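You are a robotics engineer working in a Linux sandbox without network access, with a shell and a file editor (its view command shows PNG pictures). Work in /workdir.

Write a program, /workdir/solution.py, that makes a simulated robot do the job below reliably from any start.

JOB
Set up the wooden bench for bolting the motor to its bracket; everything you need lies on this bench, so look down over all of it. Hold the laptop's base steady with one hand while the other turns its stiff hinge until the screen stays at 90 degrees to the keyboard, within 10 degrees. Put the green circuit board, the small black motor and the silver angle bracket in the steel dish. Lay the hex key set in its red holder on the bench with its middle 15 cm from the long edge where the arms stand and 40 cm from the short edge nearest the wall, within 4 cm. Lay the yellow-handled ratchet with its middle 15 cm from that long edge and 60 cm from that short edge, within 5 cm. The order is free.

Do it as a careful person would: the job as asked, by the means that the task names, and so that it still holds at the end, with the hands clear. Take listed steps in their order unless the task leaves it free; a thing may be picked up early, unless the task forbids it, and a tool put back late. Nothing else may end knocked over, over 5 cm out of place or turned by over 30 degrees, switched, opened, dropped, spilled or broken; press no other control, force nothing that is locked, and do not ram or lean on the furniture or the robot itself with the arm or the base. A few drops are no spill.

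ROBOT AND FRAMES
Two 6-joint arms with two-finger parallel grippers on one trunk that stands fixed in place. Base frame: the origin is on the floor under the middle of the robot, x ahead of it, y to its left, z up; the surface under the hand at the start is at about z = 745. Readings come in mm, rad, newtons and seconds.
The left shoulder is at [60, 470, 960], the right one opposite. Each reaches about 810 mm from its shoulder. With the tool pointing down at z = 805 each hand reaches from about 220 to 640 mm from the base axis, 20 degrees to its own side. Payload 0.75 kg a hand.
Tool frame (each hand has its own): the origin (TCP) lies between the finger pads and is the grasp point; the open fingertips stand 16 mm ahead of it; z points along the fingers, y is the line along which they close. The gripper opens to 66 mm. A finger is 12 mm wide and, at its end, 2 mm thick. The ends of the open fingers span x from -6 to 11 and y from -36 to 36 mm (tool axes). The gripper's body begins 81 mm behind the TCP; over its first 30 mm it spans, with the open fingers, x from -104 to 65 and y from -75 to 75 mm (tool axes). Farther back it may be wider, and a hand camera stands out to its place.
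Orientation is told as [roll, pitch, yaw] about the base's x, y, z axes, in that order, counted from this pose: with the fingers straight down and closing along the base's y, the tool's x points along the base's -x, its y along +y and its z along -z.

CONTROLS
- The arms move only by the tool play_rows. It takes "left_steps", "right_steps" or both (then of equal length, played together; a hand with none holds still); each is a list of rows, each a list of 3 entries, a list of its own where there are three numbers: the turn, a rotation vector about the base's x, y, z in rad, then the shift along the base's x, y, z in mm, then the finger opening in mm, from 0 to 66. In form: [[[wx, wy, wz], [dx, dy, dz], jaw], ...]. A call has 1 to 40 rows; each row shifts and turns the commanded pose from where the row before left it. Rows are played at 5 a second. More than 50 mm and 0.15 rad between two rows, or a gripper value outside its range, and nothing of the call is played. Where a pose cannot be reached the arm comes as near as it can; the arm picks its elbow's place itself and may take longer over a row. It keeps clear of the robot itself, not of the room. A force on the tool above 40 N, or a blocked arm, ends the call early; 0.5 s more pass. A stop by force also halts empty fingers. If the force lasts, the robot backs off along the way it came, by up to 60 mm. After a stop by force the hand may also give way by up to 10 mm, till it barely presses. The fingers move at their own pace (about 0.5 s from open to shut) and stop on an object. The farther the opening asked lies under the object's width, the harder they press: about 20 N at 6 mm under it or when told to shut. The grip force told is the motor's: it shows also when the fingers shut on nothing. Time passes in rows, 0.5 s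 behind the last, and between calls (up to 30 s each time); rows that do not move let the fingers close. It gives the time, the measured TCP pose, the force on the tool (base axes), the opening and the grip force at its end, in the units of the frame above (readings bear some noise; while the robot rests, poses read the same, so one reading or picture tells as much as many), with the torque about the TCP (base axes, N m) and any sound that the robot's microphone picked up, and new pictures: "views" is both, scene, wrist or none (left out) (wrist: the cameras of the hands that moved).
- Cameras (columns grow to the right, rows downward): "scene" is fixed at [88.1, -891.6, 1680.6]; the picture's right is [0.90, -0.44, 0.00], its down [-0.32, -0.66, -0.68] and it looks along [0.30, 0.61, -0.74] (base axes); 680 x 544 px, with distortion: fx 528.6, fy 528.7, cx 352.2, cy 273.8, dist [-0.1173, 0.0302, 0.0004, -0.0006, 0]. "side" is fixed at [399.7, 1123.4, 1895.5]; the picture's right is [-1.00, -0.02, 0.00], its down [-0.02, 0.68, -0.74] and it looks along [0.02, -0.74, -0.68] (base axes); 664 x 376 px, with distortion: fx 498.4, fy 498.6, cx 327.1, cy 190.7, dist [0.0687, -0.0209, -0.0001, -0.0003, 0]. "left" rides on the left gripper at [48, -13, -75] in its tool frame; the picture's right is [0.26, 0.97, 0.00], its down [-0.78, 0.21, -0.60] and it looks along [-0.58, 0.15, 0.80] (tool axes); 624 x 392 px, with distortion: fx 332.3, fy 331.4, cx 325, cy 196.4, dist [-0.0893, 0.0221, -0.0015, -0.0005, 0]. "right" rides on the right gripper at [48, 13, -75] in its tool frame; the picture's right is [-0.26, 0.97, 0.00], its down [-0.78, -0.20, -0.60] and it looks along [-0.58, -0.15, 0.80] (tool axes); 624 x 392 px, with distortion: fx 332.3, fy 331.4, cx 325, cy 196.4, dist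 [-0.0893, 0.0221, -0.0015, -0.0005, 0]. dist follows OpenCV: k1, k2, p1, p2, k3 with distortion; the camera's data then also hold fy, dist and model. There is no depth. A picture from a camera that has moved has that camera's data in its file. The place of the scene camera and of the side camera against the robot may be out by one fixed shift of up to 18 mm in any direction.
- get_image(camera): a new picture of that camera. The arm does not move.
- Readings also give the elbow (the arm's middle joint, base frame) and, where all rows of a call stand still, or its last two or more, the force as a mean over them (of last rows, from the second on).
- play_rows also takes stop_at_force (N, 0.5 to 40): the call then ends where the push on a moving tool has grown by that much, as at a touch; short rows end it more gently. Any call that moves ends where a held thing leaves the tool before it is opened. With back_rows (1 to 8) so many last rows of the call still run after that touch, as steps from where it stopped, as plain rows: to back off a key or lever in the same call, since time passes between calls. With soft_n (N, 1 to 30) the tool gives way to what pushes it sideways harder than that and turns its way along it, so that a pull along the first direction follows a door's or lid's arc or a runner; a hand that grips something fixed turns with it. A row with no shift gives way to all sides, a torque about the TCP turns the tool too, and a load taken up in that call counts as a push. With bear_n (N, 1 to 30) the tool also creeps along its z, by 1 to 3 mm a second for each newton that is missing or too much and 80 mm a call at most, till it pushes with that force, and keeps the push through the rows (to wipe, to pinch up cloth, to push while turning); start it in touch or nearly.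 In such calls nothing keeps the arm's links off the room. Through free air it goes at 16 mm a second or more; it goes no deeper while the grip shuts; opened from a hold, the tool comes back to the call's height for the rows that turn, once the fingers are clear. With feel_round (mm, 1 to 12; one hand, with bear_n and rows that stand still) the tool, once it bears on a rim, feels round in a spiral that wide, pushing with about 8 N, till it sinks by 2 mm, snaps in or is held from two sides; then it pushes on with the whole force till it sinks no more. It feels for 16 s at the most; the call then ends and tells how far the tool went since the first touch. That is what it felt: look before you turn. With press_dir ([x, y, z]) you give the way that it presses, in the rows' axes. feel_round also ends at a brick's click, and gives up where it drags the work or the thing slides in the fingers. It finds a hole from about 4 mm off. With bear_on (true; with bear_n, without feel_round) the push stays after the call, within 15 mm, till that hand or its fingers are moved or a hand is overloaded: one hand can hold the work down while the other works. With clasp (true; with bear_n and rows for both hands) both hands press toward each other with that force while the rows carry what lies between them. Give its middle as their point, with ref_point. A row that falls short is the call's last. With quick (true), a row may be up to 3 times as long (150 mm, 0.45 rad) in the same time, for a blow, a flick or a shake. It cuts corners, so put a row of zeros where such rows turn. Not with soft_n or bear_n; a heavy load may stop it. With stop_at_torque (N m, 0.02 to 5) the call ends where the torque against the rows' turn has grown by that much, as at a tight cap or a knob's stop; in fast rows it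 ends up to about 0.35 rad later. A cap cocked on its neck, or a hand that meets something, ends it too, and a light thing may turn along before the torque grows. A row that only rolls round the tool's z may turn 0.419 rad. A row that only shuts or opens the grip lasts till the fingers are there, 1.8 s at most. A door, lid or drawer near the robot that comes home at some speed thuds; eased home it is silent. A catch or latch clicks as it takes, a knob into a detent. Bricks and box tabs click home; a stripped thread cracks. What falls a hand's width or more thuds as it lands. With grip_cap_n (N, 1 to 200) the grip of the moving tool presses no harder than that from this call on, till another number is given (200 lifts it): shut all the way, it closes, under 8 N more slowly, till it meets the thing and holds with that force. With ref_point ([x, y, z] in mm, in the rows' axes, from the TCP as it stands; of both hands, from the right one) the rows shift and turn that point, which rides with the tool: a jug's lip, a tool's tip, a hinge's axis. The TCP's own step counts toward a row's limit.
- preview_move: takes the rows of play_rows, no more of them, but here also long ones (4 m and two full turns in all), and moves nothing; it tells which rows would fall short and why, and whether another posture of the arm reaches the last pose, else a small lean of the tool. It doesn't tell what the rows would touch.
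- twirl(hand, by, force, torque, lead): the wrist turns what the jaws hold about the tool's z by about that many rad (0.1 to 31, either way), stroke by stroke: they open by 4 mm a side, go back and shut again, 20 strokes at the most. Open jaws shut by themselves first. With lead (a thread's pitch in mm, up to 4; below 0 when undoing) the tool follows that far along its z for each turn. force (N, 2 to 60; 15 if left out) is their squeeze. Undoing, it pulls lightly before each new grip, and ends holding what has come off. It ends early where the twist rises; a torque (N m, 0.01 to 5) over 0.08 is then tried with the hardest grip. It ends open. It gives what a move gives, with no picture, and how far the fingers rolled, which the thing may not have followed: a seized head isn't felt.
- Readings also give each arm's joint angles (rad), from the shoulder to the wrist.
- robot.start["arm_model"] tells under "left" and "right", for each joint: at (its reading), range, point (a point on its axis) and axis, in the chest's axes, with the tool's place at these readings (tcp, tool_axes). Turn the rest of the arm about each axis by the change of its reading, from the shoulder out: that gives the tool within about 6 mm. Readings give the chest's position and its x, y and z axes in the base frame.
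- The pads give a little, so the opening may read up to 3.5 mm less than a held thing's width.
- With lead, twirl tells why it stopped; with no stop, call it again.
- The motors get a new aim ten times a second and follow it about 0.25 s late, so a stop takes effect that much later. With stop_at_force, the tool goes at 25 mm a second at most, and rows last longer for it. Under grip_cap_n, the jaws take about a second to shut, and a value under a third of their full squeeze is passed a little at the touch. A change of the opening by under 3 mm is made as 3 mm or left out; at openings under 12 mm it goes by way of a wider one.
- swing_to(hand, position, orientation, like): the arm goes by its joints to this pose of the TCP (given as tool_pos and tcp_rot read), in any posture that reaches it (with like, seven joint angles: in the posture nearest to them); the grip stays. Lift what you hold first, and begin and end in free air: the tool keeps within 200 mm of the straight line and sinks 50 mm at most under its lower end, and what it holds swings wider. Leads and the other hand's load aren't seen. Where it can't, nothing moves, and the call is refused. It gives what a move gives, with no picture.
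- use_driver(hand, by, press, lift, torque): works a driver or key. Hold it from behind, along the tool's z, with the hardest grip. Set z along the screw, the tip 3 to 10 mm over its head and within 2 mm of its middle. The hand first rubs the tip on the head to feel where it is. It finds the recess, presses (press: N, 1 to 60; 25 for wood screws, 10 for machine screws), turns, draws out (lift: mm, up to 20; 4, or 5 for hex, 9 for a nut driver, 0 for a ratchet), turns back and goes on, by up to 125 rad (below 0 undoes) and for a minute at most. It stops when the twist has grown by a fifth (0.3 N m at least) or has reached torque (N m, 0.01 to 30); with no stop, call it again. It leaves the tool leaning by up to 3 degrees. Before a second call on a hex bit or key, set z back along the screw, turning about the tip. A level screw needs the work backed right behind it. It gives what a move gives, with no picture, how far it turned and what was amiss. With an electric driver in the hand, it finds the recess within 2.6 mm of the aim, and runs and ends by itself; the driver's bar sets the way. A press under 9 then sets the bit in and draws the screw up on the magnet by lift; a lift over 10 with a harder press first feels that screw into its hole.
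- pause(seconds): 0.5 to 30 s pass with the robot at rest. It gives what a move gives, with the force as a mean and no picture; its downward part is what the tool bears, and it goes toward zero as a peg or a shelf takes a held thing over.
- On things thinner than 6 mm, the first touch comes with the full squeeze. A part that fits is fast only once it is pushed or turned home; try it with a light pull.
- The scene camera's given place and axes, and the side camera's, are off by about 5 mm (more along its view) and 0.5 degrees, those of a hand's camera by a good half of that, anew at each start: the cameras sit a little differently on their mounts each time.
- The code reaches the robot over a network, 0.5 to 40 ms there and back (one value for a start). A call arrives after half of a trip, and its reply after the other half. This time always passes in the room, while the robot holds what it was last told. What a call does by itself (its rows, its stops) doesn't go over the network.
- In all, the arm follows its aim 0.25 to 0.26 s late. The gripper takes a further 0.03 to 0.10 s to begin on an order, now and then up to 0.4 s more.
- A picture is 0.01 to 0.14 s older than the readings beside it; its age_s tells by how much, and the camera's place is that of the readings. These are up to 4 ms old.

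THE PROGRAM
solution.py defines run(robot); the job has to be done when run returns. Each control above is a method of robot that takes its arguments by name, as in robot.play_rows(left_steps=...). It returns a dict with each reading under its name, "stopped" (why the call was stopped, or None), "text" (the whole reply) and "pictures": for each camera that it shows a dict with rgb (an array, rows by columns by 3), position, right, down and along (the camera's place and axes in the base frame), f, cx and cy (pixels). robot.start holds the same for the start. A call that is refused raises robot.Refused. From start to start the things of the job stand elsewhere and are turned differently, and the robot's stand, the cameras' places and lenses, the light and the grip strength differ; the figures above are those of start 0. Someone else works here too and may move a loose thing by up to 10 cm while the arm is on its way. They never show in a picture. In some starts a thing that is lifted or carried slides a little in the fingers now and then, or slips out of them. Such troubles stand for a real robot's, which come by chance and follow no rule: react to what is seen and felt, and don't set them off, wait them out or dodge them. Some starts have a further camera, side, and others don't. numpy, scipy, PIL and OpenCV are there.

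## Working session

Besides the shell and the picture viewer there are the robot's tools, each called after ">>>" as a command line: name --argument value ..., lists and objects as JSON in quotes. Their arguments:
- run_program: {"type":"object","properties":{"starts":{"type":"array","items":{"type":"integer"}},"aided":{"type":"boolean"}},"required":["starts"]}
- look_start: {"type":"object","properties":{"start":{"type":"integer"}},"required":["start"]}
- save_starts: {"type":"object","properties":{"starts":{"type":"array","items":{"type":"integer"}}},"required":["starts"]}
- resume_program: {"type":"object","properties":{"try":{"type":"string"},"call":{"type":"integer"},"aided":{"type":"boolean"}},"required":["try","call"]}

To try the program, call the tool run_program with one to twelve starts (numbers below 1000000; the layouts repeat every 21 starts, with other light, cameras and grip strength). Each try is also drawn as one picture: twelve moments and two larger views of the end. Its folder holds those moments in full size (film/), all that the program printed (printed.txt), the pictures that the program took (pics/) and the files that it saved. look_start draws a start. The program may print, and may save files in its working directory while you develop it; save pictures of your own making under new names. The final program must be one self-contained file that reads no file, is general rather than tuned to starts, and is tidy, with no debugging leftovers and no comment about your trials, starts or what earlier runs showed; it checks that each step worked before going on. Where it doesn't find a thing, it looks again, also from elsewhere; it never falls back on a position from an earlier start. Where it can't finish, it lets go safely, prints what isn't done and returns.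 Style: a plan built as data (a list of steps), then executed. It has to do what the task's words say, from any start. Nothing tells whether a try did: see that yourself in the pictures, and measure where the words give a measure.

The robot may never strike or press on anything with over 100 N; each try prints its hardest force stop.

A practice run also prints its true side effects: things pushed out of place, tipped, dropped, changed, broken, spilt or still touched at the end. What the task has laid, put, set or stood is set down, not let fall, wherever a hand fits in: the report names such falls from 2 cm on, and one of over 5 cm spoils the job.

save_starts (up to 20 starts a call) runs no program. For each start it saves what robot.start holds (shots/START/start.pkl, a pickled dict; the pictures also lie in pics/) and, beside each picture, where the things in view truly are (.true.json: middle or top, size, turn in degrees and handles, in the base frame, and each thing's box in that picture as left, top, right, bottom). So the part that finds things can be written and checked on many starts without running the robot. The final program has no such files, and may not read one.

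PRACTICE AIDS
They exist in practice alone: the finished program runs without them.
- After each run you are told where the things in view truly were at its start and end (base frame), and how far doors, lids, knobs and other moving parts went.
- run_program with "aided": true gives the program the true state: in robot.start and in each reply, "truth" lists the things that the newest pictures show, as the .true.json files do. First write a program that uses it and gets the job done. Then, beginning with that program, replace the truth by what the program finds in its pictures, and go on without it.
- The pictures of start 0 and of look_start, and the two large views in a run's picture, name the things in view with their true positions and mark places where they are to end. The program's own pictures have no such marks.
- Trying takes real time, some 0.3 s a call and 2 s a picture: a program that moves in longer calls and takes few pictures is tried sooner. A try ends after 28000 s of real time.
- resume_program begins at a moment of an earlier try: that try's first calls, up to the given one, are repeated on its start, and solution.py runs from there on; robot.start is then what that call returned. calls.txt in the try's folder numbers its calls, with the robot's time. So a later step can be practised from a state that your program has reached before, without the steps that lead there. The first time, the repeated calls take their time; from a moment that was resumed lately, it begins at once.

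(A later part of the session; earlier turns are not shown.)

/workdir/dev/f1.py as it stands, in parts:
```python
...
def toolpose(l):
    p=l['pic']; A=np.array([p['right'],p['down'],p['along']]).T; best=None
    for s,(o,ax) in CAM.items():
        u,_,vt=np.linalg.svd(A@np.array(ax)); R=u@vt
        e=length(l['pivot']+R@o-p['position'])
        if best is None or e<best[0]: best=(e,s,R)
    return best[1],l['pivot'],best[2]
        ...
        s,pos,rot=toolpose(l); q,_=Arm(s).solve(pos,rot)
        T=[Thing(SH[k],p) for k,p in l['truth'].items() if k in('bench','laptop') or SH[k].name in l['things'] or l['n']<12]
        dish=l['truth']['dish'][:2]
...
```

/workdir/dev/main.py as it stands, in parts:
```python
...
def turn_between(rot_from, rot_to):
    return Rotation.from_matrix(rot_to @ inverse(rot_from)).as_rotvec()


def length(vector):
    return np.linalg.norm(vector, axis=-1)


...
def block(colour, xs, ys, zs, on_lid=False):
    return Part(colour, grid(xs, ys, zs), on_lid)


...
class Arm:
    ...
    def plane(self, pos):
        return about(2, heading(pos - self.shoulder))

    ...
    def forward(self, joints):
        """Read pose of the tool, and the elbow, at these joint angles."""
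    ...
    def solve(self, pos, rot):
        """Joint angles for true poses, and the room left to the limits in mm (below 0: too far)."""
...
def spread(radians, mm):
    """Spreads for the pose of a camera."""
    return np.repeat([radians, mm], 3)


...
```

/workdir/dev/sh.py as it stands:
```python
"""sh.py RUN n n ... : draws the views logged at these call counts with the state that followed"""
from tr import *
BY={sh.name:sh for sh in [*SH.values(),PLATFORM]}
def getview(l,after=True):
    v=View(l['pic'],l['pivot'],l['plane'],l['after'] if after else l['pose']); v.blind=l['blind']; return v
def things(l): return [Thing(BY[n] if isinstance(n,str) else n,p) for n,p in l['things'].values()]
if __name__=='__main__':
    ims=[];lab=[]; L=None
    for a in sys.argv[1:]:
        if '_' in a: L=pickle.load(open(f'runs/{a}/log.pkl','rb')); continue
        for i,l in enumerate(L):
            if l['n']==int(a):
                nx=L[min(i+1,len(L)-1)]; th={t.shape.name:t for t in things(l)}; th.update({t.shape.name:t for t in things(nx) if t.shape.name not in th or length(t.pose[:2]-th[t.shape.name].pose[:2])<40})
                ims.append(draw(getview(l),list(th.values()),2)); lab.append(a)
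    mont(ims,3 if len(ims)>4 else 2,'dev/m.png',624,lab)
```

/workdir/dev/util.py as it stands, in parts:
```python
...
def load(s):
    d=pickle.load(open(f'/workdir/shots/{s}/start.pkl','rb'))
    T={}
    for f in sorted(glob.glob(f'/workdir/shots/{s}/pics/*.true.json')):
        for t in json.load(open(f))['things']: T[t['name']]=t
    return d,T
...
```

```bash
cd /workdir; export OMP_NUM_THREADS=1 OPENBLAS_NUM_THREADS=1; sed -i "s/for k,p in l\['truth'\].items() if k in('bench','laptop') or SH\[k\].name in l\['things'\] or l\['n'\]<12\]/for k,p in l['truth'].items() if k in SH and (k in('bench','laptop') or SH[k].name in l['things'] or l['n']<12)]/" dev/f1.py
python dev/f1.py 015_start2 015_start5 > dev/o1.txt 2>&1 & python dev/f1.py 015_start3 015_start1 014_start4 > dev/o2.txt 2>&1; wait; sort -s -k3,3 dev/o1.txt | grep start2 | cut -c8-; sort -s -k3,3 dev/o2.txt | grep start3 | cut -c8-
```

```text
 0 l [ 0.  -0.3  1.6 -0.   1.9 -0. ] 0.79 [-3.5 -0.4  1.8] [  5. -13.   6.] sd [0.8 0.9 0.3] [7. 6. 6.]
 0 l [1.3 0.9 0.2 0.  2.1 0.8] 0.70 [-7.4  1.2  3.3] [  1. -11.  -4.] sd [0.2 0.3 0.1] [2. 2. 1.]
 6 l [ 0.8  0.   1.5  0.   1.7 -0.7] 0.73 [-4.9 -0.5  2.8] [-2. -8.  2.] sd [0.2 0.2 0.1] [1. 1. 1.]
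 37 l [ 1.   1.4  0.2 -0.9  1.6  1. ] 0.18 [-6.3  1.3  7.1] [-1.  2. -8.] sd [0.2 0.3 0.4] [12.  2.  3.]
 65 l [ 1.   1.4  0.2 -0.9  1.6  1. ] 0.24 [-5.   8.8  5.4] [-1. -1. -1.] sd [1.  1.7 2.8] [13.  5.  7.]
 90 l [ 1.   1.4  0.2 -0.9  1.6  1. ] 0.22 [-7.8  3.   5.6] [-4. -1. -5.] sd [0.8 0.3 2.2] [14.  5.  3.]
 117 l [ 1.1  1.3  0.2 -0.   1.8  1.8] 0.73 [-6.1  3.8 10.2] [ 3.  2. -9.] sd [1.1 0.6 0.4] [1. 1. 2.]
 134 l [ 1.3  0.7  1.2 -0.3  1.   0.9] 0.72 [-5.6 -1.5  4.5] [ 1. -3. -1.] sd [0.3 0.2 0.3] [1. 1. 1.]
 136 l [ 1.2  0.9  1.  -0.3  1.1  0.8] 0.67 [-5.9 -1.2  4.4] [ 2. -6.  2.] sd [0.4 0.3 0.6] [1. 1. 1.]
 138 l [ 1.3  0.7  1.3 -0.4  0.7  1. ] 0.69 [-5.7 -1.6  4.5] [2. 1. 1.] sd [0.2 0.1 0.2] [1. 1. 1.]
 140 l [ 1.3  0.9  1.1 -0.3  0.7  0.9] 0.66 [-6.7 -1.9  4.1] [0. 1. 3.] sd [0.2 0.2 0.2] [1. 1. 1.]
 150 l [ 1.3  0.9  1.  -0.3  0.8  0.8] 0.65 [-6.6 -1.8  3.9] [-1.  0.  3.] sd [0.2 0.2 0.2] [1. 1. 1.]
 190 l [ 0.5  0.9  0.9  0.1  1.2 -1.2] 0.69 [-2.6 -2.7  4.4] [-6. -5. -3.] sd [0.2 0.3 0.2] [1. 1. 1.]
 198 l [ 0.4  0.7  1.2  0.2  1.2 -1.3] 0.64 [-4.4 -0.3  4.7] [-6.  4.  4.] sd [0.1 0.2 0.2] [2. 2. 2.]
 203 l [ 0.8  0.4  1.  -0.1  1.8 -0.8] 0.73 [-4.9 -0.6  2.4] [-4. -5. -2.] sd [0.2 0.3 0.1] [2. 2. 1.]
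 209 l [ 0.6  0.1  1.4 -0.1  1.7 -1.1] 0.75 [-4.2 -0.8  2.6] [-5. -8.  3.] sd [0.2 0.4 0.1] [2. 1. 2.]
 212 l [ 1.4  1.1  0.2 -0.1  2.   0.9] 0.75 [-7.4  2.   4. ] [-1. -0. -7.] sd [0.4 0.2 0.1] [2. 3. 2.]
 214 l [ 1.   1.3  0.2  0.1  1.6 -1.2] 0.71 [-7.1  2.2  7.1] [  2. -11.  -2.] sd [0.2 0.2 0.2] [1. 1. 1.]
 230 l [ 1.   1.   0.6  0.   1.4 -0.6] 0.83 [-7.1  2.7  6.9] [  3. -13.  -5.] sd [0.2 0.2 0.2] [1. 1. 1.]
 233 l [ 1.1  0.7  1.3 -0.1  0.7  0. ] 0.76 [-5.4 -1.1  4.5] [ 1. -0.  1.] sd [0.3 0.1 0.2] [1. 1. 1.]
 235 l [ 1.   0.9  1.  -0.1  0.8 -0. ] 0.70 [-5.5 -1.1  4.4] [ 1. -1.  1.] sd [0.3 0.2 0.2] [1. 1. 1.]
 243 l [ 0.8  0.8  1.1 -0.5  0.9  0.9] 0.65 [-5.1 -1.6  5. ] [-5. -2. -5.] sd [0.4 0.2 0.4] [1. 1. 1.]
 252 l [ 0.8  0.6  1.4 -0.5  0.8  1. ] 0.63 [-3.9 -1.2  3.9] [ 0.  3. -7.] sd [0.2 0.2 0.3] [1. 1. 1.]
 255 l [1.  1.3 0.2 0.  2.  2.6] 0.53 [-6.1  3.2  8.2] [ -6.  -1. -15.] sd [0.3 0.4 0.5] [1. 2. 1.]
 273 l [1.  1.3 0.2 0.  2.1 2.7] 0.63 [-6.1  2.6  8.8] [ -5.   6. -16.] sd [0.1 0.1 0.2] [1. 1. 1.]
 287 l [ 1.3  1.3  0.2 -0.1  1.7  0.3] 0.48 [-2.9  5.5 10.9] [10. -2. -6.] sd [4.  2.6 0.8] [5. 4. 3.]
 305 l [1.3 1.3 0.2 0.1 1.9 0.3] 0.61 [-4.8  7.1 10.4] [  9.  -5. -19.] sd [0.6 2.1 0.3] [4. 1. 3.]
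 307 l [1.3 1.3 0.2 0.1 1.8 0.3] 0.51 [-3.5  3.7 11.8] [ 2. -2. -8.] sd [4.2 1.7 1.1] [2. 4. 4.]
 9 r [-0.3 -0.5  1.9  0.   1.7 -1.4] 0.77 [-7.9  2.7  4.4] [ 2. -0. -1.] sd [0.2 0.3 0.1] [2. 1. 1.]
 13 r [ 0.1  1.   1.   0.9  0.5 -1.1] 0.23 [-5.8  7.7  4.5] [-2.  0. -3.] sd [1.1 2.1 3. ] [14.  6.  7.]
 115 r [ 0.7  0.3  1.9  0.1  0.9 -0.7] 0.75 [-5.4  3.3 10. ] [ 4. -1. -9.] sd [0.2 0.5 0.2] [1. 1. 1.]
 131 r [ 0.9  0.5  1.6  0.1  1.  -1.7] 0.73 [-6.7  3.   9.1] [ -3.  -1. -10.] sd [0.6 0.7 0.6] [2. 1. 2.]
 148 r [ 1.3  0.6  1.6 -0.5  1.3  1.6] 0.60 [-4.2 -1.   4.8] [ 4. -0. -3.] sd [0.1 0.1 0.2] [1. 1. 1.]
 160 r [ 0.3  0.4  1.8  0.1  1.  -1.6] 0.69 [-6.4  3.3  9.3] [-1.  3. -9.] sd [0.2 0.4 0.2] [1. 1. 1.]
 162 r [ 0.3  0.4  1.8  0.1  0.9 -1.6] 0.59 [-5.5  3.   9.8] [ -2.   4. -10.] sd [0.5 0.7 0.3] [1. 1. 2.]
 177 r [1.  0.5 1.5 0.1 1.1 0.1] 0.63 [-8.1  3.1  7. ] [  3.  -3. -11.] sd [0.5 0.3 0.3] [1. 1. 1.]
 180 r [1.1 0.9 0.8 0.  1.6 2.8] 0.70 [-5.2 -0.3  4.8] [-1. -6.  2.] sd [0.4 0.3 0.1] [1. 1. 1.]
 182 r [ 1.1  0.8  1.1 -0.   1.3  2.7] 0.64 [-4.5 -0.9  5. ] [-3. -6.  3.] sd [0.4 0.3 0.1] [1. 0. 1.]
 206 r [-0.3  0.3  1.1  0.1  1.7 -2. ] 0.65 [-7.8  2.2  4.5] [-2.  9. -3.] sd [0.2 0.2 0.1] [2. 1. 2.]
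 216 r [ 0.6  0.7  1.4 -0.1  1.2  2.3] 0.57 [-6.6  2.6  8. ] [  3. -10.  -5.] sd [0.2 0.2 0.2] [1. 1. 1.]
 257 r [ 0.9  0.9  1.   0.4  1.2 -1.3] 0.60 [-10.7   0.7   7.8] [ 1.  1. -0.] sd [1.1 0.8 0.9] [2. 4. 4.]
 275 r [-0.  -0.2  2.4  0.1  0.9  0.3] 0.59 [-6.4  2.2  9.9] [ 5. -3. -9.] sd [0.5 0.5 0.3] [2. 1. 2.]
 277 r [-0.1 -0.   2.4  0.1  0.6  0.3] 0.56 [-5.6  7.6 10.4] [ 9.  3. -1.] sd [2.  3.7 1.1] [4. 1. 8.]
 285 r [-0.  -0.2  2.5  0.1  0.8  0.3] 0.63 [-5.7  1.6 10.2] [  4.  -4. -10.] sd [0.4 0.4 0.3] [1. 1. 2.]
 295 r [-0.  -0.2  2.5  0.1  0.8  0.3] 0.61 [-4.8  0.4 10.1] [  2.  -6. -11.] sd [0.5 0.5 0.4] [2. 1. 2.]
 297 r [-0.  -0.   2.5  0.1  0.6  0.3] 0.52 [-2.9 -1.3 12. ] [  6.  -5. -17.] sd [5.4 2.2 1.1] [3. 5. 3.]
 0 l [-0.  -0.3  1.6 -0.   1.9 -0. ] 0.84 [-0.5  2.4  1.3] [ 2. -1. -6.] sd [0.4 0.5 0.2] [4. 3. 3.]
 6 l [ 0.5  0.   1.5  0.   1.7 -1.1] 0.75 [-1.   2.9  1.6] [ 2.  3. -6.] sd [0.2 0.2 0.1] [2. 1. 2.]
 40 l [ 0.7  0.3  1.8  0.   1.  -0.7] 0.66 [-1.5  3.5  1.7] [ 2.  7. -7.] sd [0.3 0.2 0.1] [1. 1. 1.]
 48 l [ 0.6  0.2  2.  -0.   0.9 -0.7] 0.74 [-1.7  3.6  1.8] [ 3.  7. -8.] sd [0.3 0.2 0.2] [1. 1. 1.]
 67 l [ 1.2  1.   1.  -0.7  1.4  1.3] 0.56 [-4.2  1.4  3.6] [-0.  4. -2.] sd [0.2 0.1 0.5] [1. 1. 0.]
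 80 l [ 0.7  0.4  1.7 -0.1  1.  -2.2] 0.85 [-1.6  3.1  3.7] [-5.  6. -8.] sd [0.3 0.6 0.7] [1. 1. 1.]
 89 l [ 0.6  0.4  1.7 -0.   1.  -2.4] 0.68 [-1.   4.1  1.6] [ -2.   2. -12.] sd [0.3 0.4 0.3] [1. 1. 2.]
 91 l [ 1.2  0.7  1.4 -0.9  0.6  1.3] 0.63 [0.1 1.5 4.1] [-1. 16.  1.] sd [0.3 0.3 0.3] [2. 2. 3.]
 97 l [ 1.1  0.8  1.2 -0.4  0.7  0.9] 0.79 [-0.3  1.9  3. ] [-0. 18. -7.] sd [0.4 0.5 0.2] [2. 1. 3.]
 118 l [ 0.9  0.6  1.4  0.3  1.3 -1.9] 0.57 [ 4.8 -0.1  0.8] [-10. -14.   6.] sd [0.5 0.8 0.8] [2. 1. 2.]
 120 l [ 1.   0.7  1.4  0.3  1.1 -1.9] 0.64 [1.6 0.9 1.5] [-6. -3.  4.] sd [2.1 1.4 0.9] [1. 3. 4.]
 135 l [ 1.   0.5  1.6  0.1  0.8 -0.2] 0.63 [-1.3  2.9  1.7] [-8. 10. -5.] sd [0.3 0.2 0.2] [4. 1. 3.]
 155 l [1.  0.8 1.1 0.  1.3 0.5] 0.64 [-1.6 -0.4  4. ] [-5.  1.  2.] sd [1.  1.6 0.2] [3. 2. 5.]
 0 r [ 0.9 -0.1  1.4  0.   1.9  0.9] 0.69 [-2.4  1.3  2.6] [-1.  1.  1.] sd [0.3 0.2 0.1] [2. 2. 1.]
 9 r [-0.3  0.3  1.   0.   1.8 -2.1] 0.69 [-2.4  0.8  2.9] [ 0. -3.  4.] sd [0.1 0.2 0.1] [2. 1. 1.]
 14 r [ 0.9  1.4  0.2 -0.8  1.7  1.2] 0.51 [-1.6  2.4  1.4] [ 1.  8. -8.] sd [0.2 0.1 0.5] [1. 2. 1.]
 30 r [ 1.   1.1  0.5 -0.   1.5  0.2] 0.79 [-0.9  3.5  1.9] [-3. 13. -4.] sd [1.  0.5 0.2] [1. 1. 1.]
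 32 r [ 1.   1.3  0.2 -0.   1.6  0.1] 0.49 [-2.4  3.   1.6] [-3. 16. -6.] sd [3.1 1.4 0.5] [1. 3. 1.]
 51 r [ 0.9  0.4  2.1 -1.   0.8  2.2] 0.59 [-2.8  1.4  4.4] [4. 5. 3.] sd [0.2 0.2 0.2] [1. 1. 1.]
 53 r [ 0.8  0.5  1.9 -1.   0.8  2.2] 0.46 [-2.8  2.3  5.4] [3. 7. 5.] sd [0.2 0.3 0.5] [1. 2. 1.]
 70 r [ 1.   1.2  0.2 -0.   1.7  0. ] 0.59 [2.  4.9 2.9] [-2.  8. -6.] sd [0.2 0.4 0.4] [1. 1. 1.]
 72 r [ 1.   1.3  0.2 -0.1  1.6  0. ] 0.60 [-4.9  5.8  2.7] [ -3.  16. -10.] sd [2.  1.4 1. ] [1. 2. 3.]
 94 r [ 0.6  0.7  1.1  0.1  1.3 -1. ] 0.58 [-1.7  1.5  3.4] [-4. -5. -0.] sd [0.7 1.3 0.3] [3. 2. 3.]
 99 r [ 1.   0.8  1.2 -0.6  1.2  1.3] 0.78 [-1.1  1.5  2.7] [-0. 18. -7.] sd [0.2 0.3 0.3] [2. 1. 2.]
 107 r [ 1.3  1.2  0.2 -0.5  1.5  0.5] 0.60 [-1.3 -0.1  0.8] [  1.  34. -12.] sd [1.4 0.7 0.8] [2. 6. 9.]
 116 r [ 1.4  1.2  0.2 -0.4  1.5  0.6] 0.62 [0.6 1.5 1. ] [-2. 26. -4.] sd [0.7 0.6 0.9] [2. 1. 3.]
 138 r [ 0.9  0.8  1.2  0.1  1.2 -1.1] 0.60 [-2.4  0.9  4.2] [-4. -7.  4.] sd [0.3 0.4 0.3] [1. 1. 1.]
 140 r [ 1.   0.9  1.   0.   1.3 -1.1] 0.59 [-1.3  2.   4. ] [-2. -7. -0.] sd [0.7 0.7 0.4] [1. 2. 3.]
 157 r [-0.2  0.4  1.7  0.   1.1 -2.1] 0.63 [-1.1  0.9  4.4] [-0. -4. -4.] sd [0.9 0.3 0.4] [2. 2. 6.]
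 159 r [-0.1  0.4  1.8  0.   0.8 -2. ] 0.51 [-1.7 -1.5  4.9] [-1. -2. -5.] sd [1.2 3.7 0.3] [3. 2. 5.]
 173 r [ 0.7  0.3  2.   0.1  0.9 -0.3] 0.59 [-2.1  0.1  4.6] [-5. -2. -4.] sd [0.2 0.4 0.2] [1. 1. 2.]
```

```bash
cd /workdir; export OMP_NUM_THREADS=1 OPENBLAS_NUM_THREADS=1; python - <<'E'
s=open('dev/f1.py').read()
s=s.replace("e=length(l['pivot']+R@o-p['position'])","e=np.abs(Arm(s).plane(l['pivot'])-l['plane']).sum()")
open('dev/f1.py','w').write(s)
E
cat > dev/f2.py <<'E'
from f1 import *
def data(run):
    D=pickle.load(open(f'dev/faults_{run}.pkl','rb')); L=pickle.load(open(f'runs/{run}/log.pkl','rb'))
    L=[l for l in L if not(np.allclose(l['pivot'],l['pic']['position']) or not l['truth'])]
    for d,l in zip(D,L):
        d['side'],pos,d['rot']=toolpose(l); d['q']=Arm(d['side']).solve(pos,d['rot'])[0]
    return D
def jac(d):
    a=Arm(d['side']); p,R,_=a.forward(d['q']); p2,R2,_=a.forward(d['q']+1e-4*np.eye(6))
    return 1e4*np.c_[turn_between(R,R2)@d['plane'],(p2-p)@d['plane']].T
def gravity(d):
    a=Arm(d['side'])
    def U(q):
        p,R,e=a.forward(q); w=p-200*R[...,2]
        return 9.81e-3*(0.8*(e[...,2]+960)/2+0.6*e[...,2]+0.6*(e[...,2]+w[...,2])/2+0.4*w[...,2]+0.8*(p-110*R[...,2])[...,2])
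    return -(U(d['q']+1e-4*np.eye(6))-U(d['q']))*1e4
def toolcols(d):
    M=d['plane'].T@d['rot']; return np.block([[M,np.zeros((3,3))],[np.zeros((3,3)),M]])
MODELS={'plane':lambda d:(np.eye(6),spread(.08,6)),
 'joint':lambda d:(jac(d),np.full(6,.05)),
 'joint+mount':lambda d:(np.c_[jac(d),toolcols(d)],np.r_[np.full(6,.05),spread(.006,3)]),
 'joint+tool':lambda d:(np.c_[jac(d),toolcols(d)],np.r_[np.full(6,.05),spread(.05,5)]),
 'plane+tool':lambda d:(np.c_[np.eye(6),toolcols(d)],np.r_[spread(.08,6),spread(.05,5)]),
 'plane+joint+mount':lambda d:(np.c_[np.eye(6),jac(d),toolcols(d)],np.r_[spread(.08,6),np.full(6,.03),spread(.006,3)]),
 'joint+mount+sag':lambda d:(np.c_[jac(d),toolcols(d),jac(d)*gravity(d)],np.r_[np.full(6,.05),spread(.006,3),[0,.005,.01,.03,.03,0]]),
}
RUNS=['015_start1','015_start2','015_start3','015_start5','014_start4']
def fit(D,m,noise=spread(.008,2.5)):
    A=0;b=0
    for d in D:
        J,s=m(d); W=np.linalg.inv(np.linalg.inv(d['I']+1e-9*np.eye(6))*2+np.diag(noise**2)); J=J*s
        A=A+J.T@W@J; b=b+J.T@W@d['pose']
    return s*np.linalg.solve(A+np.eye(len(s)),b)
if __name__=='__main__':
  np.set_printoptions(precision=1)
  ALL={r:data(r) for r in RUNS}
  for name,m in MODELS.items():
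    E=[]
    for r in RUNS:
        for s in('left','right'):
            D=[d for d in ALL[r] if d['side']==s and d['sc']>.5]
            for i,d in enumerate(D):
                if d['sd'][3:].max()<3.5 and np.degrees(d['sd'][:3]).max()<.8:
                    E.append(d['pose']-m(d)[0]@fit([e for e in D if abs(e['n']-d['n'])>3],m))
            if name in sys.argv: x=fit(D,m); print(r,s,len(D),np.degrees(x[:6]),x[6:]*np.r_[57,57,57,1,1,1,[57]*6][:len(x)-6])
    E=np.array(E); print(name,len(E),'rms',np.degrees(E[:,:3].std(0)),E[:,3:].std(0),'max',np.abs(E[:,3:]).max(0))
E
python dev/f2.py joint joint+mount+sag
```

```text
plane 96 rms [1.  0.8 1.5] [3.5 5.  4.2] max [ 9.1 12.7 19.9]
015_start1 left 18 [-1.4  0.8 -1.2  1.7  2.7 -1.8] []
015_start1 right 9 [ 3.3  0.5 -1.  -8.1  0.5  2.2] []
015_start2 left 18 [-1.  -0.6  0.8  4.5 -1.1  2.3] []
015_start2 right 23 [ 2.6  2.3 -2.3 -7.3  2.2 -2.6] []
015_start3 left 18 [-1.   1.1 -1.2  0.4  2.6  0.7] []
015_start3 right 11 [ 0.5  0.2 -0.2 -2.2  0.8 -2.9] []
015_start5 left 20 [ 0.4  0.3 -0.7 -1.1  0.7 -2.1] []
015_start5 right 5 [ 1.8 -0.8  1.1 -3.6 -1.6 -2.3] []
014_start4 left 17 [-0.6  0.9 -1.5  0.5  1.9 -2. ] []
014_start4 right 8 [ 0.1 -1.5  2.2  2.5 -3.5 -0. ] []
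joint 96 rms [0.8 0.8 0.4] [3.5 4.9 4.2] max [ 9.6 16.1 21.5]
joint+mount 96 rms [0.9 0.9 0.4] [3.  4.3 3.6] max [11.4 14.6 20.8]
joint+tool 96 rms [0.9 0.9 0.4] [3.1 4.4 3.6] max [11.6 14.7 20.7]
plane+tool 96 rms [1.2 1.  1.5] [3.  3.9 4.3] max [11.4 12.5 19.7]
plane+joint+mount 96 rms [0.9 0.8 0.5] [3.  3.5 3.5] max [11.3 13.8 20.7]
015_start1 left 18 [-1.3  1.1 -1.3  1.6  2.7 -1.7] [ 0.2 -0.2  0.   0.8  3.1 -2.5  0.   0.  -0.  -0.2 -0.2  0. ]
015_start1 right 9 [ 2.9 -0.1  0.  -8.2  0.9  1.9] [-0.1 -0.3  0.   3.1  1.3  2.4  0.   0.1 -0.4 -3.9  0.3  0. ]
015_start2 left 18 [-1.3 -1.1  1.4  4.4 -0.9  2. ] [ 0.2 -0.1 -0.   0.1 -4.1  1.8  0.   0.  -0.1  0.4 -1.   0. ]
015_start2 right 23 [ 2.3  2.3 -1.4 -7.4  2.7 -2.6] [-0.1 -0.1 -0.  -4.4  2.5  5.5  0.  -0.  -0.3  0.6 -1.5  0. ]
015_start3 left 18 [-0.8  1.1 -1.1  0.3  2.6  0.8] [ 0.2  0.1 -0.  -5.3  1.8  3.9  0.  -0.   0.1  1.5  0.8  0. ]
015_start3 right 11 [ 0.6  0.8 -0.3 -2.3  1.1 -2.7] [-0.1  0.1 -0.   3.4  0.  -1.8  0.  -0.  -0.1 -0.7  0.4  0. ]
015_start5 left 20 [ 0.5  0.6 -0.4 -1.2  0.7 -1.9] [ 0.1 -0.3  0.  -0.2  1.2 -1.1  0.  -0.  -0.1 -0.6 -0.5  0. ]
015_start5 right 5 [ 1.8 -1.6  0.3 -3.6 -1.2 -2.3] [-0.  -0.1 -0.  -0.7  2.5  0.5  0.   0.1  0.  -0.3 -0.1  0. ]
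014_start4 left 17 [-0.6  1.1 -0.6  0.6  1.4 -1.9] [-0.1  0.2  0.  -3.1  1.7 -1.4  0.  -0.  -0.1 -0.8 -0.5  0. ]
014_start4 right 8 [ 0.2 -2.   1.3  2.3 -3.2  0.1] [-0.3 -0.4  0.   2.1  1.2  1.   0.   0.1  0.1  0.5  0.3  0. ]
joint+mount+sag 96 rms [0.9 0.9 0.4] [3.1 4.4 3.6] max [11.6 14.9 20.9]
```

```bash
cd /workdir; export OMP_NUM_THREADS=1 OPENBLAS_NUM_THREADS=1; cat > dev/f3.py <<'E'
from f2 import *
m=MODELS['joint+mount']
for r,s in [a.split(':') for a in sys.argv[1:]]:
    D=[d for d in data(r) if d['side']==s]; G=[d for d in D if d['sc']>.5]
    x=fit(G,m); print(r,s,np.degrees(x[:6]),np.degrees(x[6:9]),x[9:])
    for d in D:
        e=d['pose']-m(d)[0]@x
        print(f"{d['n']:4d} {d['sc']:.2f}",d['q'],'pose',np.degrees(d['pose'][:3]),d['pose'][3:].round(),'res',np.degrees(e[:3]),e[3:].round(),'sd',np.degrees(d['sd'][:3]).max().round(1),d['sd'][3:].max().round())
E
python dev/f3.py 015_start2:right 015_start3:left 015_start1:left
```

```text
015_start2 right [ 2.3  1.6 -2.2 -7.4  2.7 -2.6] [-0.1  0.  -0. ] [-4.2  2.   6. ]
   0 0.70 [ 0.9 -0.1  1.4  0.   1.9  0.9] pose [-7.4  1.2  3.3] [  1. -11.  -4.] res [-0.4 -0.9  0.4] [-3.  2. -0.] sd 0.3 2.0
   9 0.77 [-0.3 -0.5  1.9  0.   1.7 -1.4] pose [-7.9  2.7  4.4] [ 2. -0. -1.] res [-0.7  0.4  0.4] [ 3. 13. -1.] sd 0.3 2.0
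  13 0.23 [ 0.1  1.   1.   0.9  0.5 -1.1] pose [-5.8  7.7  4.5] [-2.  0. -3.] res [ 1.6  6.8 -4.6] [ -2. -31.  14.] sd 3.0 14.0
  37 0.18 [ 0.1  1.   1.   0.9  0.5 -1.1] pose [-6.3  1.3  7.1] [-1.  2. -8.] res [ 1.1  0.3 -2. ] [ -2. -29.   8.] sd 0.4 12.0
  65 0.24 [ 0.1  1.   1.   0.9  0.5 -1.1] pose [-5.   8.8  5.4] [-1. -1. -1.] res [ 2.4  7.9 -3.7] [ -2. -32.  15.] sd 2.8 13.0
  90 0.22 [ 0.1  1.   1.   0.9  0.5 -1.1] pose [-7.8  3.   5.6] [-4. -1. -5.] res [-0.5  2.1 -3.6] [ -5. -32.  11.] sd 2.2 14.0
 115 0.75 [ 0.7  0.3  1.9  0.1  0.9 -0.7] pose [-5.4  3.3 10. ] [ 4. -1. -9.] res [0.2 1.1 0.3] [ 2. -3.  0.] sd 0.5 1.0
 117 0.73 [ 0.7  0.4  1.9  0.2  0.8 -0.6] pose [-6.1  3.8 10.2] [ 3.  2. -9.] res [-1.1  1.7 -0.1] [ 1. -2.  2.] sd 1.1 2.0
 131 0.73 [ 0.9  0.5  1.6  0.1  1.  -1.7] pose [-6.7  3.   9.1] [ -3.  -1. -10.] res [-0.4  0.8  0.4] [ 1. -4.  1.] sd 0.7 2.0
 160 0.69 [ 0.3  0.4  1.8  0.1  1.  -1.6] pose [-6.4  3.3  9.3] [-1.  3. -9.] res [-0.4  1.   0.1] [2. 2. 1.] sd 0.4 1.0
 162 0.59 [ 0.3  0.4  1.8  0.1  0.9 -1.6] pose [-5.5  3.   9.8] [ -2.   4. -10.] res [-0.1  0.8 -0.1] [1. 1. 0.] sd 0.7 2.0
 177 0.63 [1.  0.5 1.5 0.1 1.1 0.1] pose [-8.1  3.1  7. ] [  3.  -3. -11.] res [-1.8  0.9 -1.5] [-0. -2. -0.] sd 0.5 1.0
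 206 0.65 [-0.3  0.3  1.1  0.1  1.7 -2. ] pose [-7.8  2.2  4.5] [-2.  9. -3.] res [-0.6 -0.1  0.6] [ 2. 13.  6.] sd 0.2 2.0
 212 0.75 [-0.5 -0.5  1.9  0.1  1.7 -0.5] pose [-7.4  2.   4. ] [-1. -0. -7.] res [-0.4 -0.7  0. ] [-2. 13. -4.] sd 0.4 3.0
 214 0.71 [ 0.6  0.7  1.2 -0.1  1.4  2.2] pose [-7.1  2.2  7.1] [  2. -11.  -2.] res [-0.3  0.2  0. ] [ 4. -1.  4.] sd 0.2 1.0
 216 0.57 [ 0.6  0.7  1.4 -0.1  1.2  2.3] pose [-6.6  2.6  8. ] [  3. -10.  -5.] res [-0.3  0.6 -0.4] [3. 0. 2.] sd 0.2 1.0
 230 0.83 [ 1.   0.7  1.1 -0.1  1.4  2.1] pose [-7.1  2.7  6.9] [  3. -13.  -5.] res [0.1 0.7 0.3] [ 3. -4.  2.] sd 0.2 1.0
 255 0.53 [ 0.9  0.8  1.2  0.4  1.1 -1.4] pose [-6.1  3.2  8.2] [ -6.  -1. -15.] res [ 0.4  1.3 -0.2] [  1. -10.   2.] sd 0.5 2.0
 257 0.60 [ 0.9  0.9  1.   0.4  1.2 -1.3] pose [-10.7   0.7   7.8] [ 1.  1. -0.] res [-4.  -1.2 -0.3] [  8. -10.  18.] sd 1.1 4.0
 273 0.63 [ 0.6  0.6  1.4  0.4  1.2 -1.8] pose [-6.1  2.6  8.8] [ -5.   6. -16.] res [-0.1  0.7 -0. ] [ 3. -1. -0.] sd 0.2 1.0
 275 0.59 [-0.  -0.2  2.4  0.1  0.9  0.3] pose [-6.4  2.2  9.9] [ 5. -3. -9.] res [-1.   0.   0.2] [-0.  6. -4.] sd 0.5 2.0
 277 0.56 [-0.1 -0.   2.4  0.1  0.6  0.3] pose [-5.6  7.6 10.4] [ 9.  3. -1.] res [-1.2  5.4 -0.4] [3. 6. 6.] sd 3.7 8.0
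 285 0.63 [-0.  -0.2  2.5  0.1  0.8  0.3] pose [-5.7  1.6 10.2] [  4.  -4. -10.] res [-0.6 -0.6  0.1] [-2.  4. -4.] sd 0.4 2.0
 287 0.48 [-0.1  0.   2.5  0.1  0.6  0.3] pose [-2.9  5.5 10.9] [10. -2. -6.] res [ 1.3  3.4 -0. ] [4. 1. 1.] sd 4.0 5.0
 295 0.61 [-0.  -0.2  2.5  0.1  0.8  0.3] pose [-4.8  0.4 10.1] [  2.  -6. -11.] res [ 0.4 -1.8  0.1] [-4.  2. -6.] sd 0.5 2.0
 297 0.52 [-0.  -0.   2.5  0.1  0.6  0.3] pose [-2.9 -1.3 12. ] [  6.  -5. -17.] res [ 1.4 -3.4  1.1] [ -0.  -2. -10.] sd 5.4 5.0
 305 0.61 [-0.1  0.   2.3  0.2  1.1  0.2] pose [-4.8  7.1 10.4] [  9.  -5. -19.] res [-0.3  4.9  0.5] [  8.   5. -11.] sd 2.1 4.0
 307 0.51 [-0.1  0.2  2.2  0.2  0.9  0.2] pose [-3.5  3.7 11.8] [ 2. -2. -8.] res [0.3 1.7 1.1] [0. 4. 1.] sd 4.2 4.0
015_start3 left [-0.9  0.6 -0.8  0.4  2.6  0.8] [ 0.2  0.2 -0. ] [-5.1  1.7  4. ]
   0 0.84 [-0.  -0.3  1.6 -0.   1.9 -0. ] pose [-0.5  2.4  1.3] [ 2. -1. -6.] res [ 0.  -0.2 -0.2] [ 3. -5. -4.] sd 0.5 4.0
   6 0.75 [ 0.5  0.   1.5  0.   1.7 -1.1] pose [-1.   2.9  1.6] [ 2.  3. -6.] res [-0.7  0.2 -0. ] [ 3.  2. -2.] sd 0.2 2.0
  14 0.51 [ 0.8  1.   0.9  0.   0.4 -0.1] pose [-1.6  2.4  1.4] [ 1.  8. -8.] res [-0.6 -0.2  0.1] [-1. -4. -0.] sd 0.5 2.0
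  30 0.79 [ 1.   0.7  1.1 -0.   1.2  1.3] pose [-0.9  3.5  1.9] [-3. 13. -4.] res [-0.3  1.3  0.1] [3. 1. 2.] sd 1.0 1.0
  32 0.49 [ 0.9  0.9  1.1 -0.   1.2  1.3] pose [-2.4  3.   1.6] [-3. 16. -6.] res [-1.8  0.7 -0.2] [3. 3. 0.] sd 3.1 3.0
  40 0.66 [ 0.7  0.3  1.8  0.   1.  -0.7] pose [-1.5  3.5  1.7] [ 2.  7. -7.] res [-1.1  0.8 -0. ] [ 2.  4. -2.] sd 0.3 1.0
  48 0.74 [ 0.6  0.2  2.  -0.   0.9 -0.7] pose [-1.7  3.6  1.8] [ 3.  7. -8.] res [-1.5  1.  -0.1] [ 3.  4. -3.] sd 0.3 1.0
  70 0.59 [ 0.9  0.8  1.  -0.   1.3  1.3] pose [2.  4.9 2.9] [-2.  8. -6.] res [2.6 2.6 1.1] [ 5. -5. -0.] sd 0.4 1.0
  72 0.60 [ 0.9  0.9  1.  -0.   1.2  1.3] pose [-4.9  5.8  2.7] [ -3.  16. -10.] res [-4.3  3.5  0.9] [ 4.  3. -3.] sd 2.0 3.0
  80 0.85 [ 0.7  0.4  1.7 -0.1  1.  -2.2] pose [-1.6  3.1  3.7] [-5.  6. -8.] res [-1.8  0.8  1.7] [ 3.  5. -2.] sd 0.7 1.0
  89 0.68 [ 0.6  0.4  1.7 -0.   1.  -2.4] pose [-1.   4.1  1.6] [ -2.   2. -12.] res [-1.   1.8 -0.3] [ 5.  1. -6.] sd 0.4 2.0
  91 0.63 [ 1.2  0.7  1.4 -0.9  0.6  1.3] pose [0.1 1.5 4.1] [-1. 16.  1.] res [-0.1  0.3  0.9] [-2. -3.  4.] sd 0.3 3.0
  97 0.79 [ 1.1  0.8  1.2 -0.4  0.7  0.9] pose [-0.3  1.9  3. ] [-0. 18. -7.] res [-0.1 -0.1  0.3] [ 0.  2. -2.] sd 0.5 3.0
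  99 0.78 [ 1.1  0.9  1.  -0.4  0.8  0.8] pose [-1.1  1.5  2.7] [-0. 18. -7.] res [-0.7 -0.7  0.2] [ 0.  1. -1.] sd 0.3 2.0
 107 0.60 [ 0.9  0.1  2.1 -0.7  0.7  1.7] pose [-1.3 -0.1  0.8] [  1.  34. -12.] res [-1.9 -1.3 -2.1] [  1.  17. -10.] sd 1.4 9.0
 116 0.62 [ 1.1  0.1  2.2 -0.7  0.8  1.8] pose [0.6 1.5 1. ] [-2. 26. -4.] res [-0.3  0.3 -1.9] [-1. 10. -2.] sd 0.9 3.0
 118 0.57 [ 0.9  0.6  1.4  0.3  1.3 -1.9] pose [ 4.8 -0.1  0.8] [-10. -14.   6.] res [ 5.4 -2.7 -0.3] [ -6. -12.   8.] sd 0.8 2.0
 120 0.64 [ 1.   0.7  1.4  0.3  1.1 -1.9] pose [1.6 0.9 1.5] [-6. -3.  4.] res [ 2.3 -1.6  0.5] [-2. -1.  7.] sd 2.1 4.0
 135 0.63 [ 1.   0.5  1.6  0.1  0.8 -0.2] pose [-1.3  2.9  1.7] [-8. 10. -5.] res [-0.4  0.2  0.2] [-9.  3.  1.] sd 0.3 4.0
015_start1 left [-1.3  1.2 -1.3  1.7  2.7 -1.7] [ 0.2 -0.2  0. ] [ 0.8  3.1 -2.5]
   0 0.74 [1.1 0.4 0.8 0.  2.  1. ] pose [-1.3  2.4 -1.2] [-7.  7.  3.] res [0.1 0.2 0. ] [-1.  2.  3.] sd 0.3 3.0
   6 0.74 [ 0.5  0.   1.5  0.   1.7 -1.1] pose [-2.   2.6 -0.6] [-0.  6. -1.] res [-0.   0.1  0.1] [ 0.  1. -3.] sd 0.2 1.0
  32 0.73 [ 0.5  0.   1.5 -0.   1.7 -1. ] pose [-1.9  2.6 -0.5] [-1.  6. -1.] res [-0.1  0.   0.1] [-0.  1. -3.] sd 0.3 2.0
  38 0.67 [ 0.3 -0.   1.5 -0.   1.6 -1.4] pose [-1.3  1.8 -0.7] [-2.  3.  6.] res [ 0.5 -0.9 -0.1] [-3. -1.  4.] sd 0.3 2.0
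  44 0.69 [ 1.   0.8  1.1 -0.   1.3  2.1] pose [-1.6  2.5 -0.7] [-7.  6.  0.] res [-0.3 -0.  -0.8] [0. 2. 2.] sd 0.4 1.0
  46 0.78 [ 1.   0.8  1.2 -0.   1.1  2. ] pose [-1.4  2.8  0.1] [-7.  6. -2.] res [-0.3  0.3 -0.1] [1. 1. 1.] sd 0.6 3.0
  55 0.73 [ 1.   0.8  1.1 -0.   1.3  2.1] pose [-1.4  1.8 -0.5] [-9.  5.  0.] res [-0.2 -0.7 -0.5] [-1.  0.  3.] sd 0.3 1.0
  57 0.79 [ 1.   0.8  1.2 -0.   1.1  2. ] pose [-1.7  3.  -0.5] [-7.  6.  0.] res [-0.5  0.5 -0.7] [1. 1. 3.] sd 0.7 2.0
  64 0.92 [ 0.5  0.9  1.  -0.   1.3 -1.6] pose [-2.6  1.9  1.2] [-1.  7. -4.] res [-0.9 -0.9  1.1] [ 2.  0. -2.] sd 2.6 4.0
  72 0.83 [ 0.4  0.8  1.  -0.   1.3 -1.7] pose [-1.9  3.5 -0.2] [ 3.  5. -5.] res [-0.2  0.8 -0.1] [ 5. -2. -3.] sd 0.2 1.0
  96 0.62 [ 1.   0.5  1.5  0.1  0.8 -0.6] pose [-2.2  2.3 -0. ] [-4. 10. -7.] res [-0.7  0.1 -0. ] [-1.  1. -4.] sd 0.1 1.0
  98 0.55 [ 1.1  0.7  1.3  0.1  0.8 -0.5] pose [-1.7  2.6  0.1] [-8. 13. -1.] res [-0.2  0.3 -0. ] [-4.  2.  2.] sd 0.3 1.0
 106 0.74 [ 0.5  0.8  1.1 -0.1  1.   0. ] pose [-1.8  1.4 -2.1] [-7.  9. -4.] res [-0.6 -1.  -2.3] [-1. -3.  0.] sd 2.8 3.0
 115 0.80 [ 0.5  0.6  1.4 -0.   0.9 -0. ] pose [-1.3  1.5  0.2] [-3.  9. -7.] res [-0.2 -0.8 -0.1] [ 2. -2. -3.] sd 0.4 1.0
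 121 0.63 [ 0.6  0.2  2.1 -0.   0.9  1.6] pose [-0.5  3.1  1. ] [-4. -0.  4.] res [0.5 0.7 0.4] [ 1. -3.  3.] sd 1.2 4.0
 123 0.60 [ 0.5  0.3  2.1 -0.   0.7  1.5] pose [-0.4  3.4  1.6] [-5.  2.  2.] res [0.4 1.1 0.8] [ 1. -1.  2.] sd 1.9 4.0
 137 0.60 [ 1.1  0.8  1.1 -0.   1.3  1.1] pose [-2.3  1.9  0.7] [-10.  10.   0.] res [-0.8 -0.4  0.7] [-2.  2.  3.] sd 0.7 4.0
 160 0.71 [ 0.6  0.   1.4 -0.   1.7 -1. ] pose [-1.9  2.8 -0.5] [-0.  7. -0.] res [-0.   0.2  0. ] [ 0.  2. -2.] sd 0.3 2.0
```

```bash
cd /workdir; export OMP_NUM_THREADS=1 OPENBLAS_NUM_THREADS=1; cat > dev/f4.py <<'E'
from f2 import *
Q0=np.array([.5,.4,1.4,0,1.3,0])
def basecols(d):
    a=Arm(d['side']); r=d['pos']-a.shoulder; P=d['plane']
    return np.block([[P.T,np.zeros((3,3))],[P.T@np.cross(np.eye(3),r).T,P.T]])
def links(d):
    a=Arm(d['side']); p,R,e=a.forward(d['q']); w=p-200*R[:,2]
    return np.r_[np.zeros((3,2)),d['plane'].T@np.c_[(e-a.shoulder)/306,(w-e)/300]]
T={'j':lambda d:(jac(d),np.array([.03,.03,.03,.08,.05,.05])),'mount':lambda d:(toolcols(d),spread(.005,3)),'gain':lambda d:(jac(d)*(d['q']-Q0),np.full(6,.015)),
'gain0':lambda d:(jac(d)*(d['q']-Q0),np.array([.02,0,0,0,0,0])),
'bshift':lambda d:(basecols(d),spread(0,6)),'btilt':lambda d:(basecols(d),spread(.01,0)),'links':lambda d:(links(d),np.full(2,3.)),'sag':lambda d:(jac(d)*gravity(d),np.array([0,.004,.008,.03,.03,0])),
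'plane':lambda d:(np.eye(6),spread(.01,5))}
def model(names):
    def m(d):
        key=tuple(names)
        if key not in d:
            parts=[T[n](d) for n in names]; d[key]=np.hstack([p[0] for p in parts]),np.hstack([p[1] for p in parts])
        return d[key]
    return m
def rfit(D,m,noise=spread(.006,2)):
    w=np.ones(len(D)); s=m(D[0])[1]
    for d in D:
        if 'W' not in d: d['W']=np.linalg.inv(np.linalg.inv(d['I']+1e-9*np.eye(6))*2+np.diag(noise**2))
    for _ in range(4):
        A=sum(k*(m(d)[0]*s).T@d['W']@(m(d)[0]*s) for k,d in zip(w,D)); b=sum(k*(m(d)[0]*s).T@d['W']@d['pose'] for k,d in zip(w,D))
        x=s*np.linalg.solve(A+np.eye(len(s)),b)
        w=np.array([1/(1+(e:=d['pose']-m(d)[0]@x)@d['W']@e/12) for d in D])
    return x
if __name__=='__main__':
  ALL={r:data(r) for r in RUNS}
  for names in [a.split('+') for a in sys.argv[1:]]:
    m=model(names); E=[];C=[]
    for r in RUNS:
        for s in('left','right'):
            D=[d for d in ALL[r] if d['side']==s and d['sc']>.5]; x=rfit(D,m)
            if names[-1]!='mount' and '-v' in __import__('os').environ.get('V',''): k=len(T[names[-1]](D[0])[1]); print(r,s,np.round(x[-k:]/(m(D[0])[1][-k:]+1e-9),1))
            for i,d in enumerate(D):
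                e=d['pose']-m(d)[0]@rfit([e for e in D if abs(e['n']-d['n'])>3],m); C.append(np.log(1+e@d['W']@e/6))
                if d['sd'][3:].max()<3.5 and np.degrees(d['sd'][:3]).max()<.8: E.append(e)
    E=np.abs(E); print('+'.join(names),f'{np.mean(C):.3f}','med',np.degrees(np.median(E[:,:3],0)),np.median(E[:,3:],0),'p90',np.percentile(E[:,3:],90,axis=0),'max',E[:,3:].max(0))
E
python dev/f4.py j j+mount j+mount+gain j+mount+gain0 j+mount+bshift j+mount+btilt j+mount+links j+mount+sag j+mount+plane j+mount+gain+bshift j+mount+gain+sag j+mount+gain+bshift+btilt+links+sag;  V=-v python dev/f4.py j+mount+gain j+mount+bshift
```

```text
j 0.946 med [0.4 0.5 0.2] [2.2 2.2 2.6] p90 [5.  7.5 6.3] max [ 9.5 16.  21.3]
j+mount 0.798 med [0.5 0.4 0.1] [1.8 2.1 2.4] p90 [4.9 5.6 5.1] max [11.6 15.3 20.7]
j+mount+gain 0.771 med [0.5 0.4 0.2] [1.5 1.6 2.2] p90 [4.8 5.6 4.9] max [11.6 13.3 20.9]
j+mount+gain0 0.762 med [0.5 0.4 0.2] [1.6 1.8 2.4] p90 [4.8 5.4 5.1] max [11.5 11.8 20.7]
j+mount+bshift 0.662 med [0.4 0.4 0.2] [1.2 1.2 1.9] p90 [3.7 5.1 4.9] max [ 9.4 11.3 20.7]
j+mount+btilt 0.774 med [0.5 0.4 0.2] [1.7 2.1 2.3] p90 [4.5 5.8 5.1] max [11.7 15.2 20. ]
j+mount+links 0.790 med [0.5 0.4 0.1] [1.6 2.2 2.1] p90 [4.9 5.5 4.6] max [11.6 15.  20.7]
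j+mount+sag 0.805 med [0.5 0.4 0.1] [1.6 2.1 2.4] p90 [5.1 5.4 5. ] max [11.7 15.4 20.9]
j+mount+plane 0.732 med [0.4 0.4 0.2] [1.5 1.6 2.2] p90 [4.9 5.3 4.8] max [11.5 14.5 20.6]
j+mount+gain+bshift 0.678 med [0.5 0.4 0.2] [1.3 1.4 2.1] p90 [3.9 5.  4.6] max [ 9.4 12.7 20.6]
j+mount+gain+sag 0.784 med [0.5 0.4 0.2] [1.5 1.7 2.4] p90 [5.1 5.6 4.9] max [11.7 13.6 21. ]
j+mount+gain+bshift+btilt+links+sag 0.650 med [0.4 0.4 0.2] [1.3 1.2 1.6] p90 [4.  5.  4.1] max [ 9.7  9.1 20. ]
015_start1 left [-0.5 -0.1 -0.1  0.1 -0.1 -0.2]
015_start1 right [-0.   0.6  0.4  0.8 -0.6  0. ]
015_start2 left [ 0.5  0.2 -0.   0.3  0.3  0.3]
015_start2 right [-1.4 -0.2  0.3 -0.4 -0.3 -0.2]
015_start3 left [-0.2 -0.9 -0.2 -0.3 -0.4 -0.1]
015_start3 right [-0.4 -0.2  0.2  0.1  0.1 -0.2]
015_start5 left [-0.  -0.1  0.1  0.4 -0.1 -0. ]
015_start5 right [-0.1  0.6 -0.1  0.2 -0.2 -0.1]
014_start4 left [-0.2 -0.1  0.1  0.3  0.3  0.1]
014_start4 right [ 0.9  0.7  0.  -0.2  0.5  0.2]
j+mount+gain 0.771 med [0.5 0.4 0.2] [1.5 1.6 2.2] p90 [4.8 5.6 4.9] max [11.6 13.3 20.9]
015_start1 left [0.  0.  0.  1.2 0.3 0.4]
015_start1 right [ 0.   0.   0.  -0.5  0.7  0.1]
015_start2 left [ 0.   0.   0.  -0.6  0.8 -0.1]
015_start2 right [ 0.   0.   0.   1.6  0.8 -0.5]
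015_start3 left [ 0.   0.   0.   1.8  0.3 -0.4]
015_start3 right [0.  0.  0.  0.5 0.3 0.2]
015_start5 left [0.  0.  0.  0.1 0.  0. ]
015_start5 right [ 0.   0.   0.  -0.4  0.4 -0. ]
014_start4 left [ 0.   0.   0.   0.8  0.6 -0.4]
014_start4 right [ 0.   0.   0.  -1.8 -0.3 -0. ]
j+mount+bshift 0.662 med [0.4 0.4 0.2] [1.2 1.2 1.9] p90 [3.7 5.1 4.9] max [ 9.4 11.3 20.7]
```

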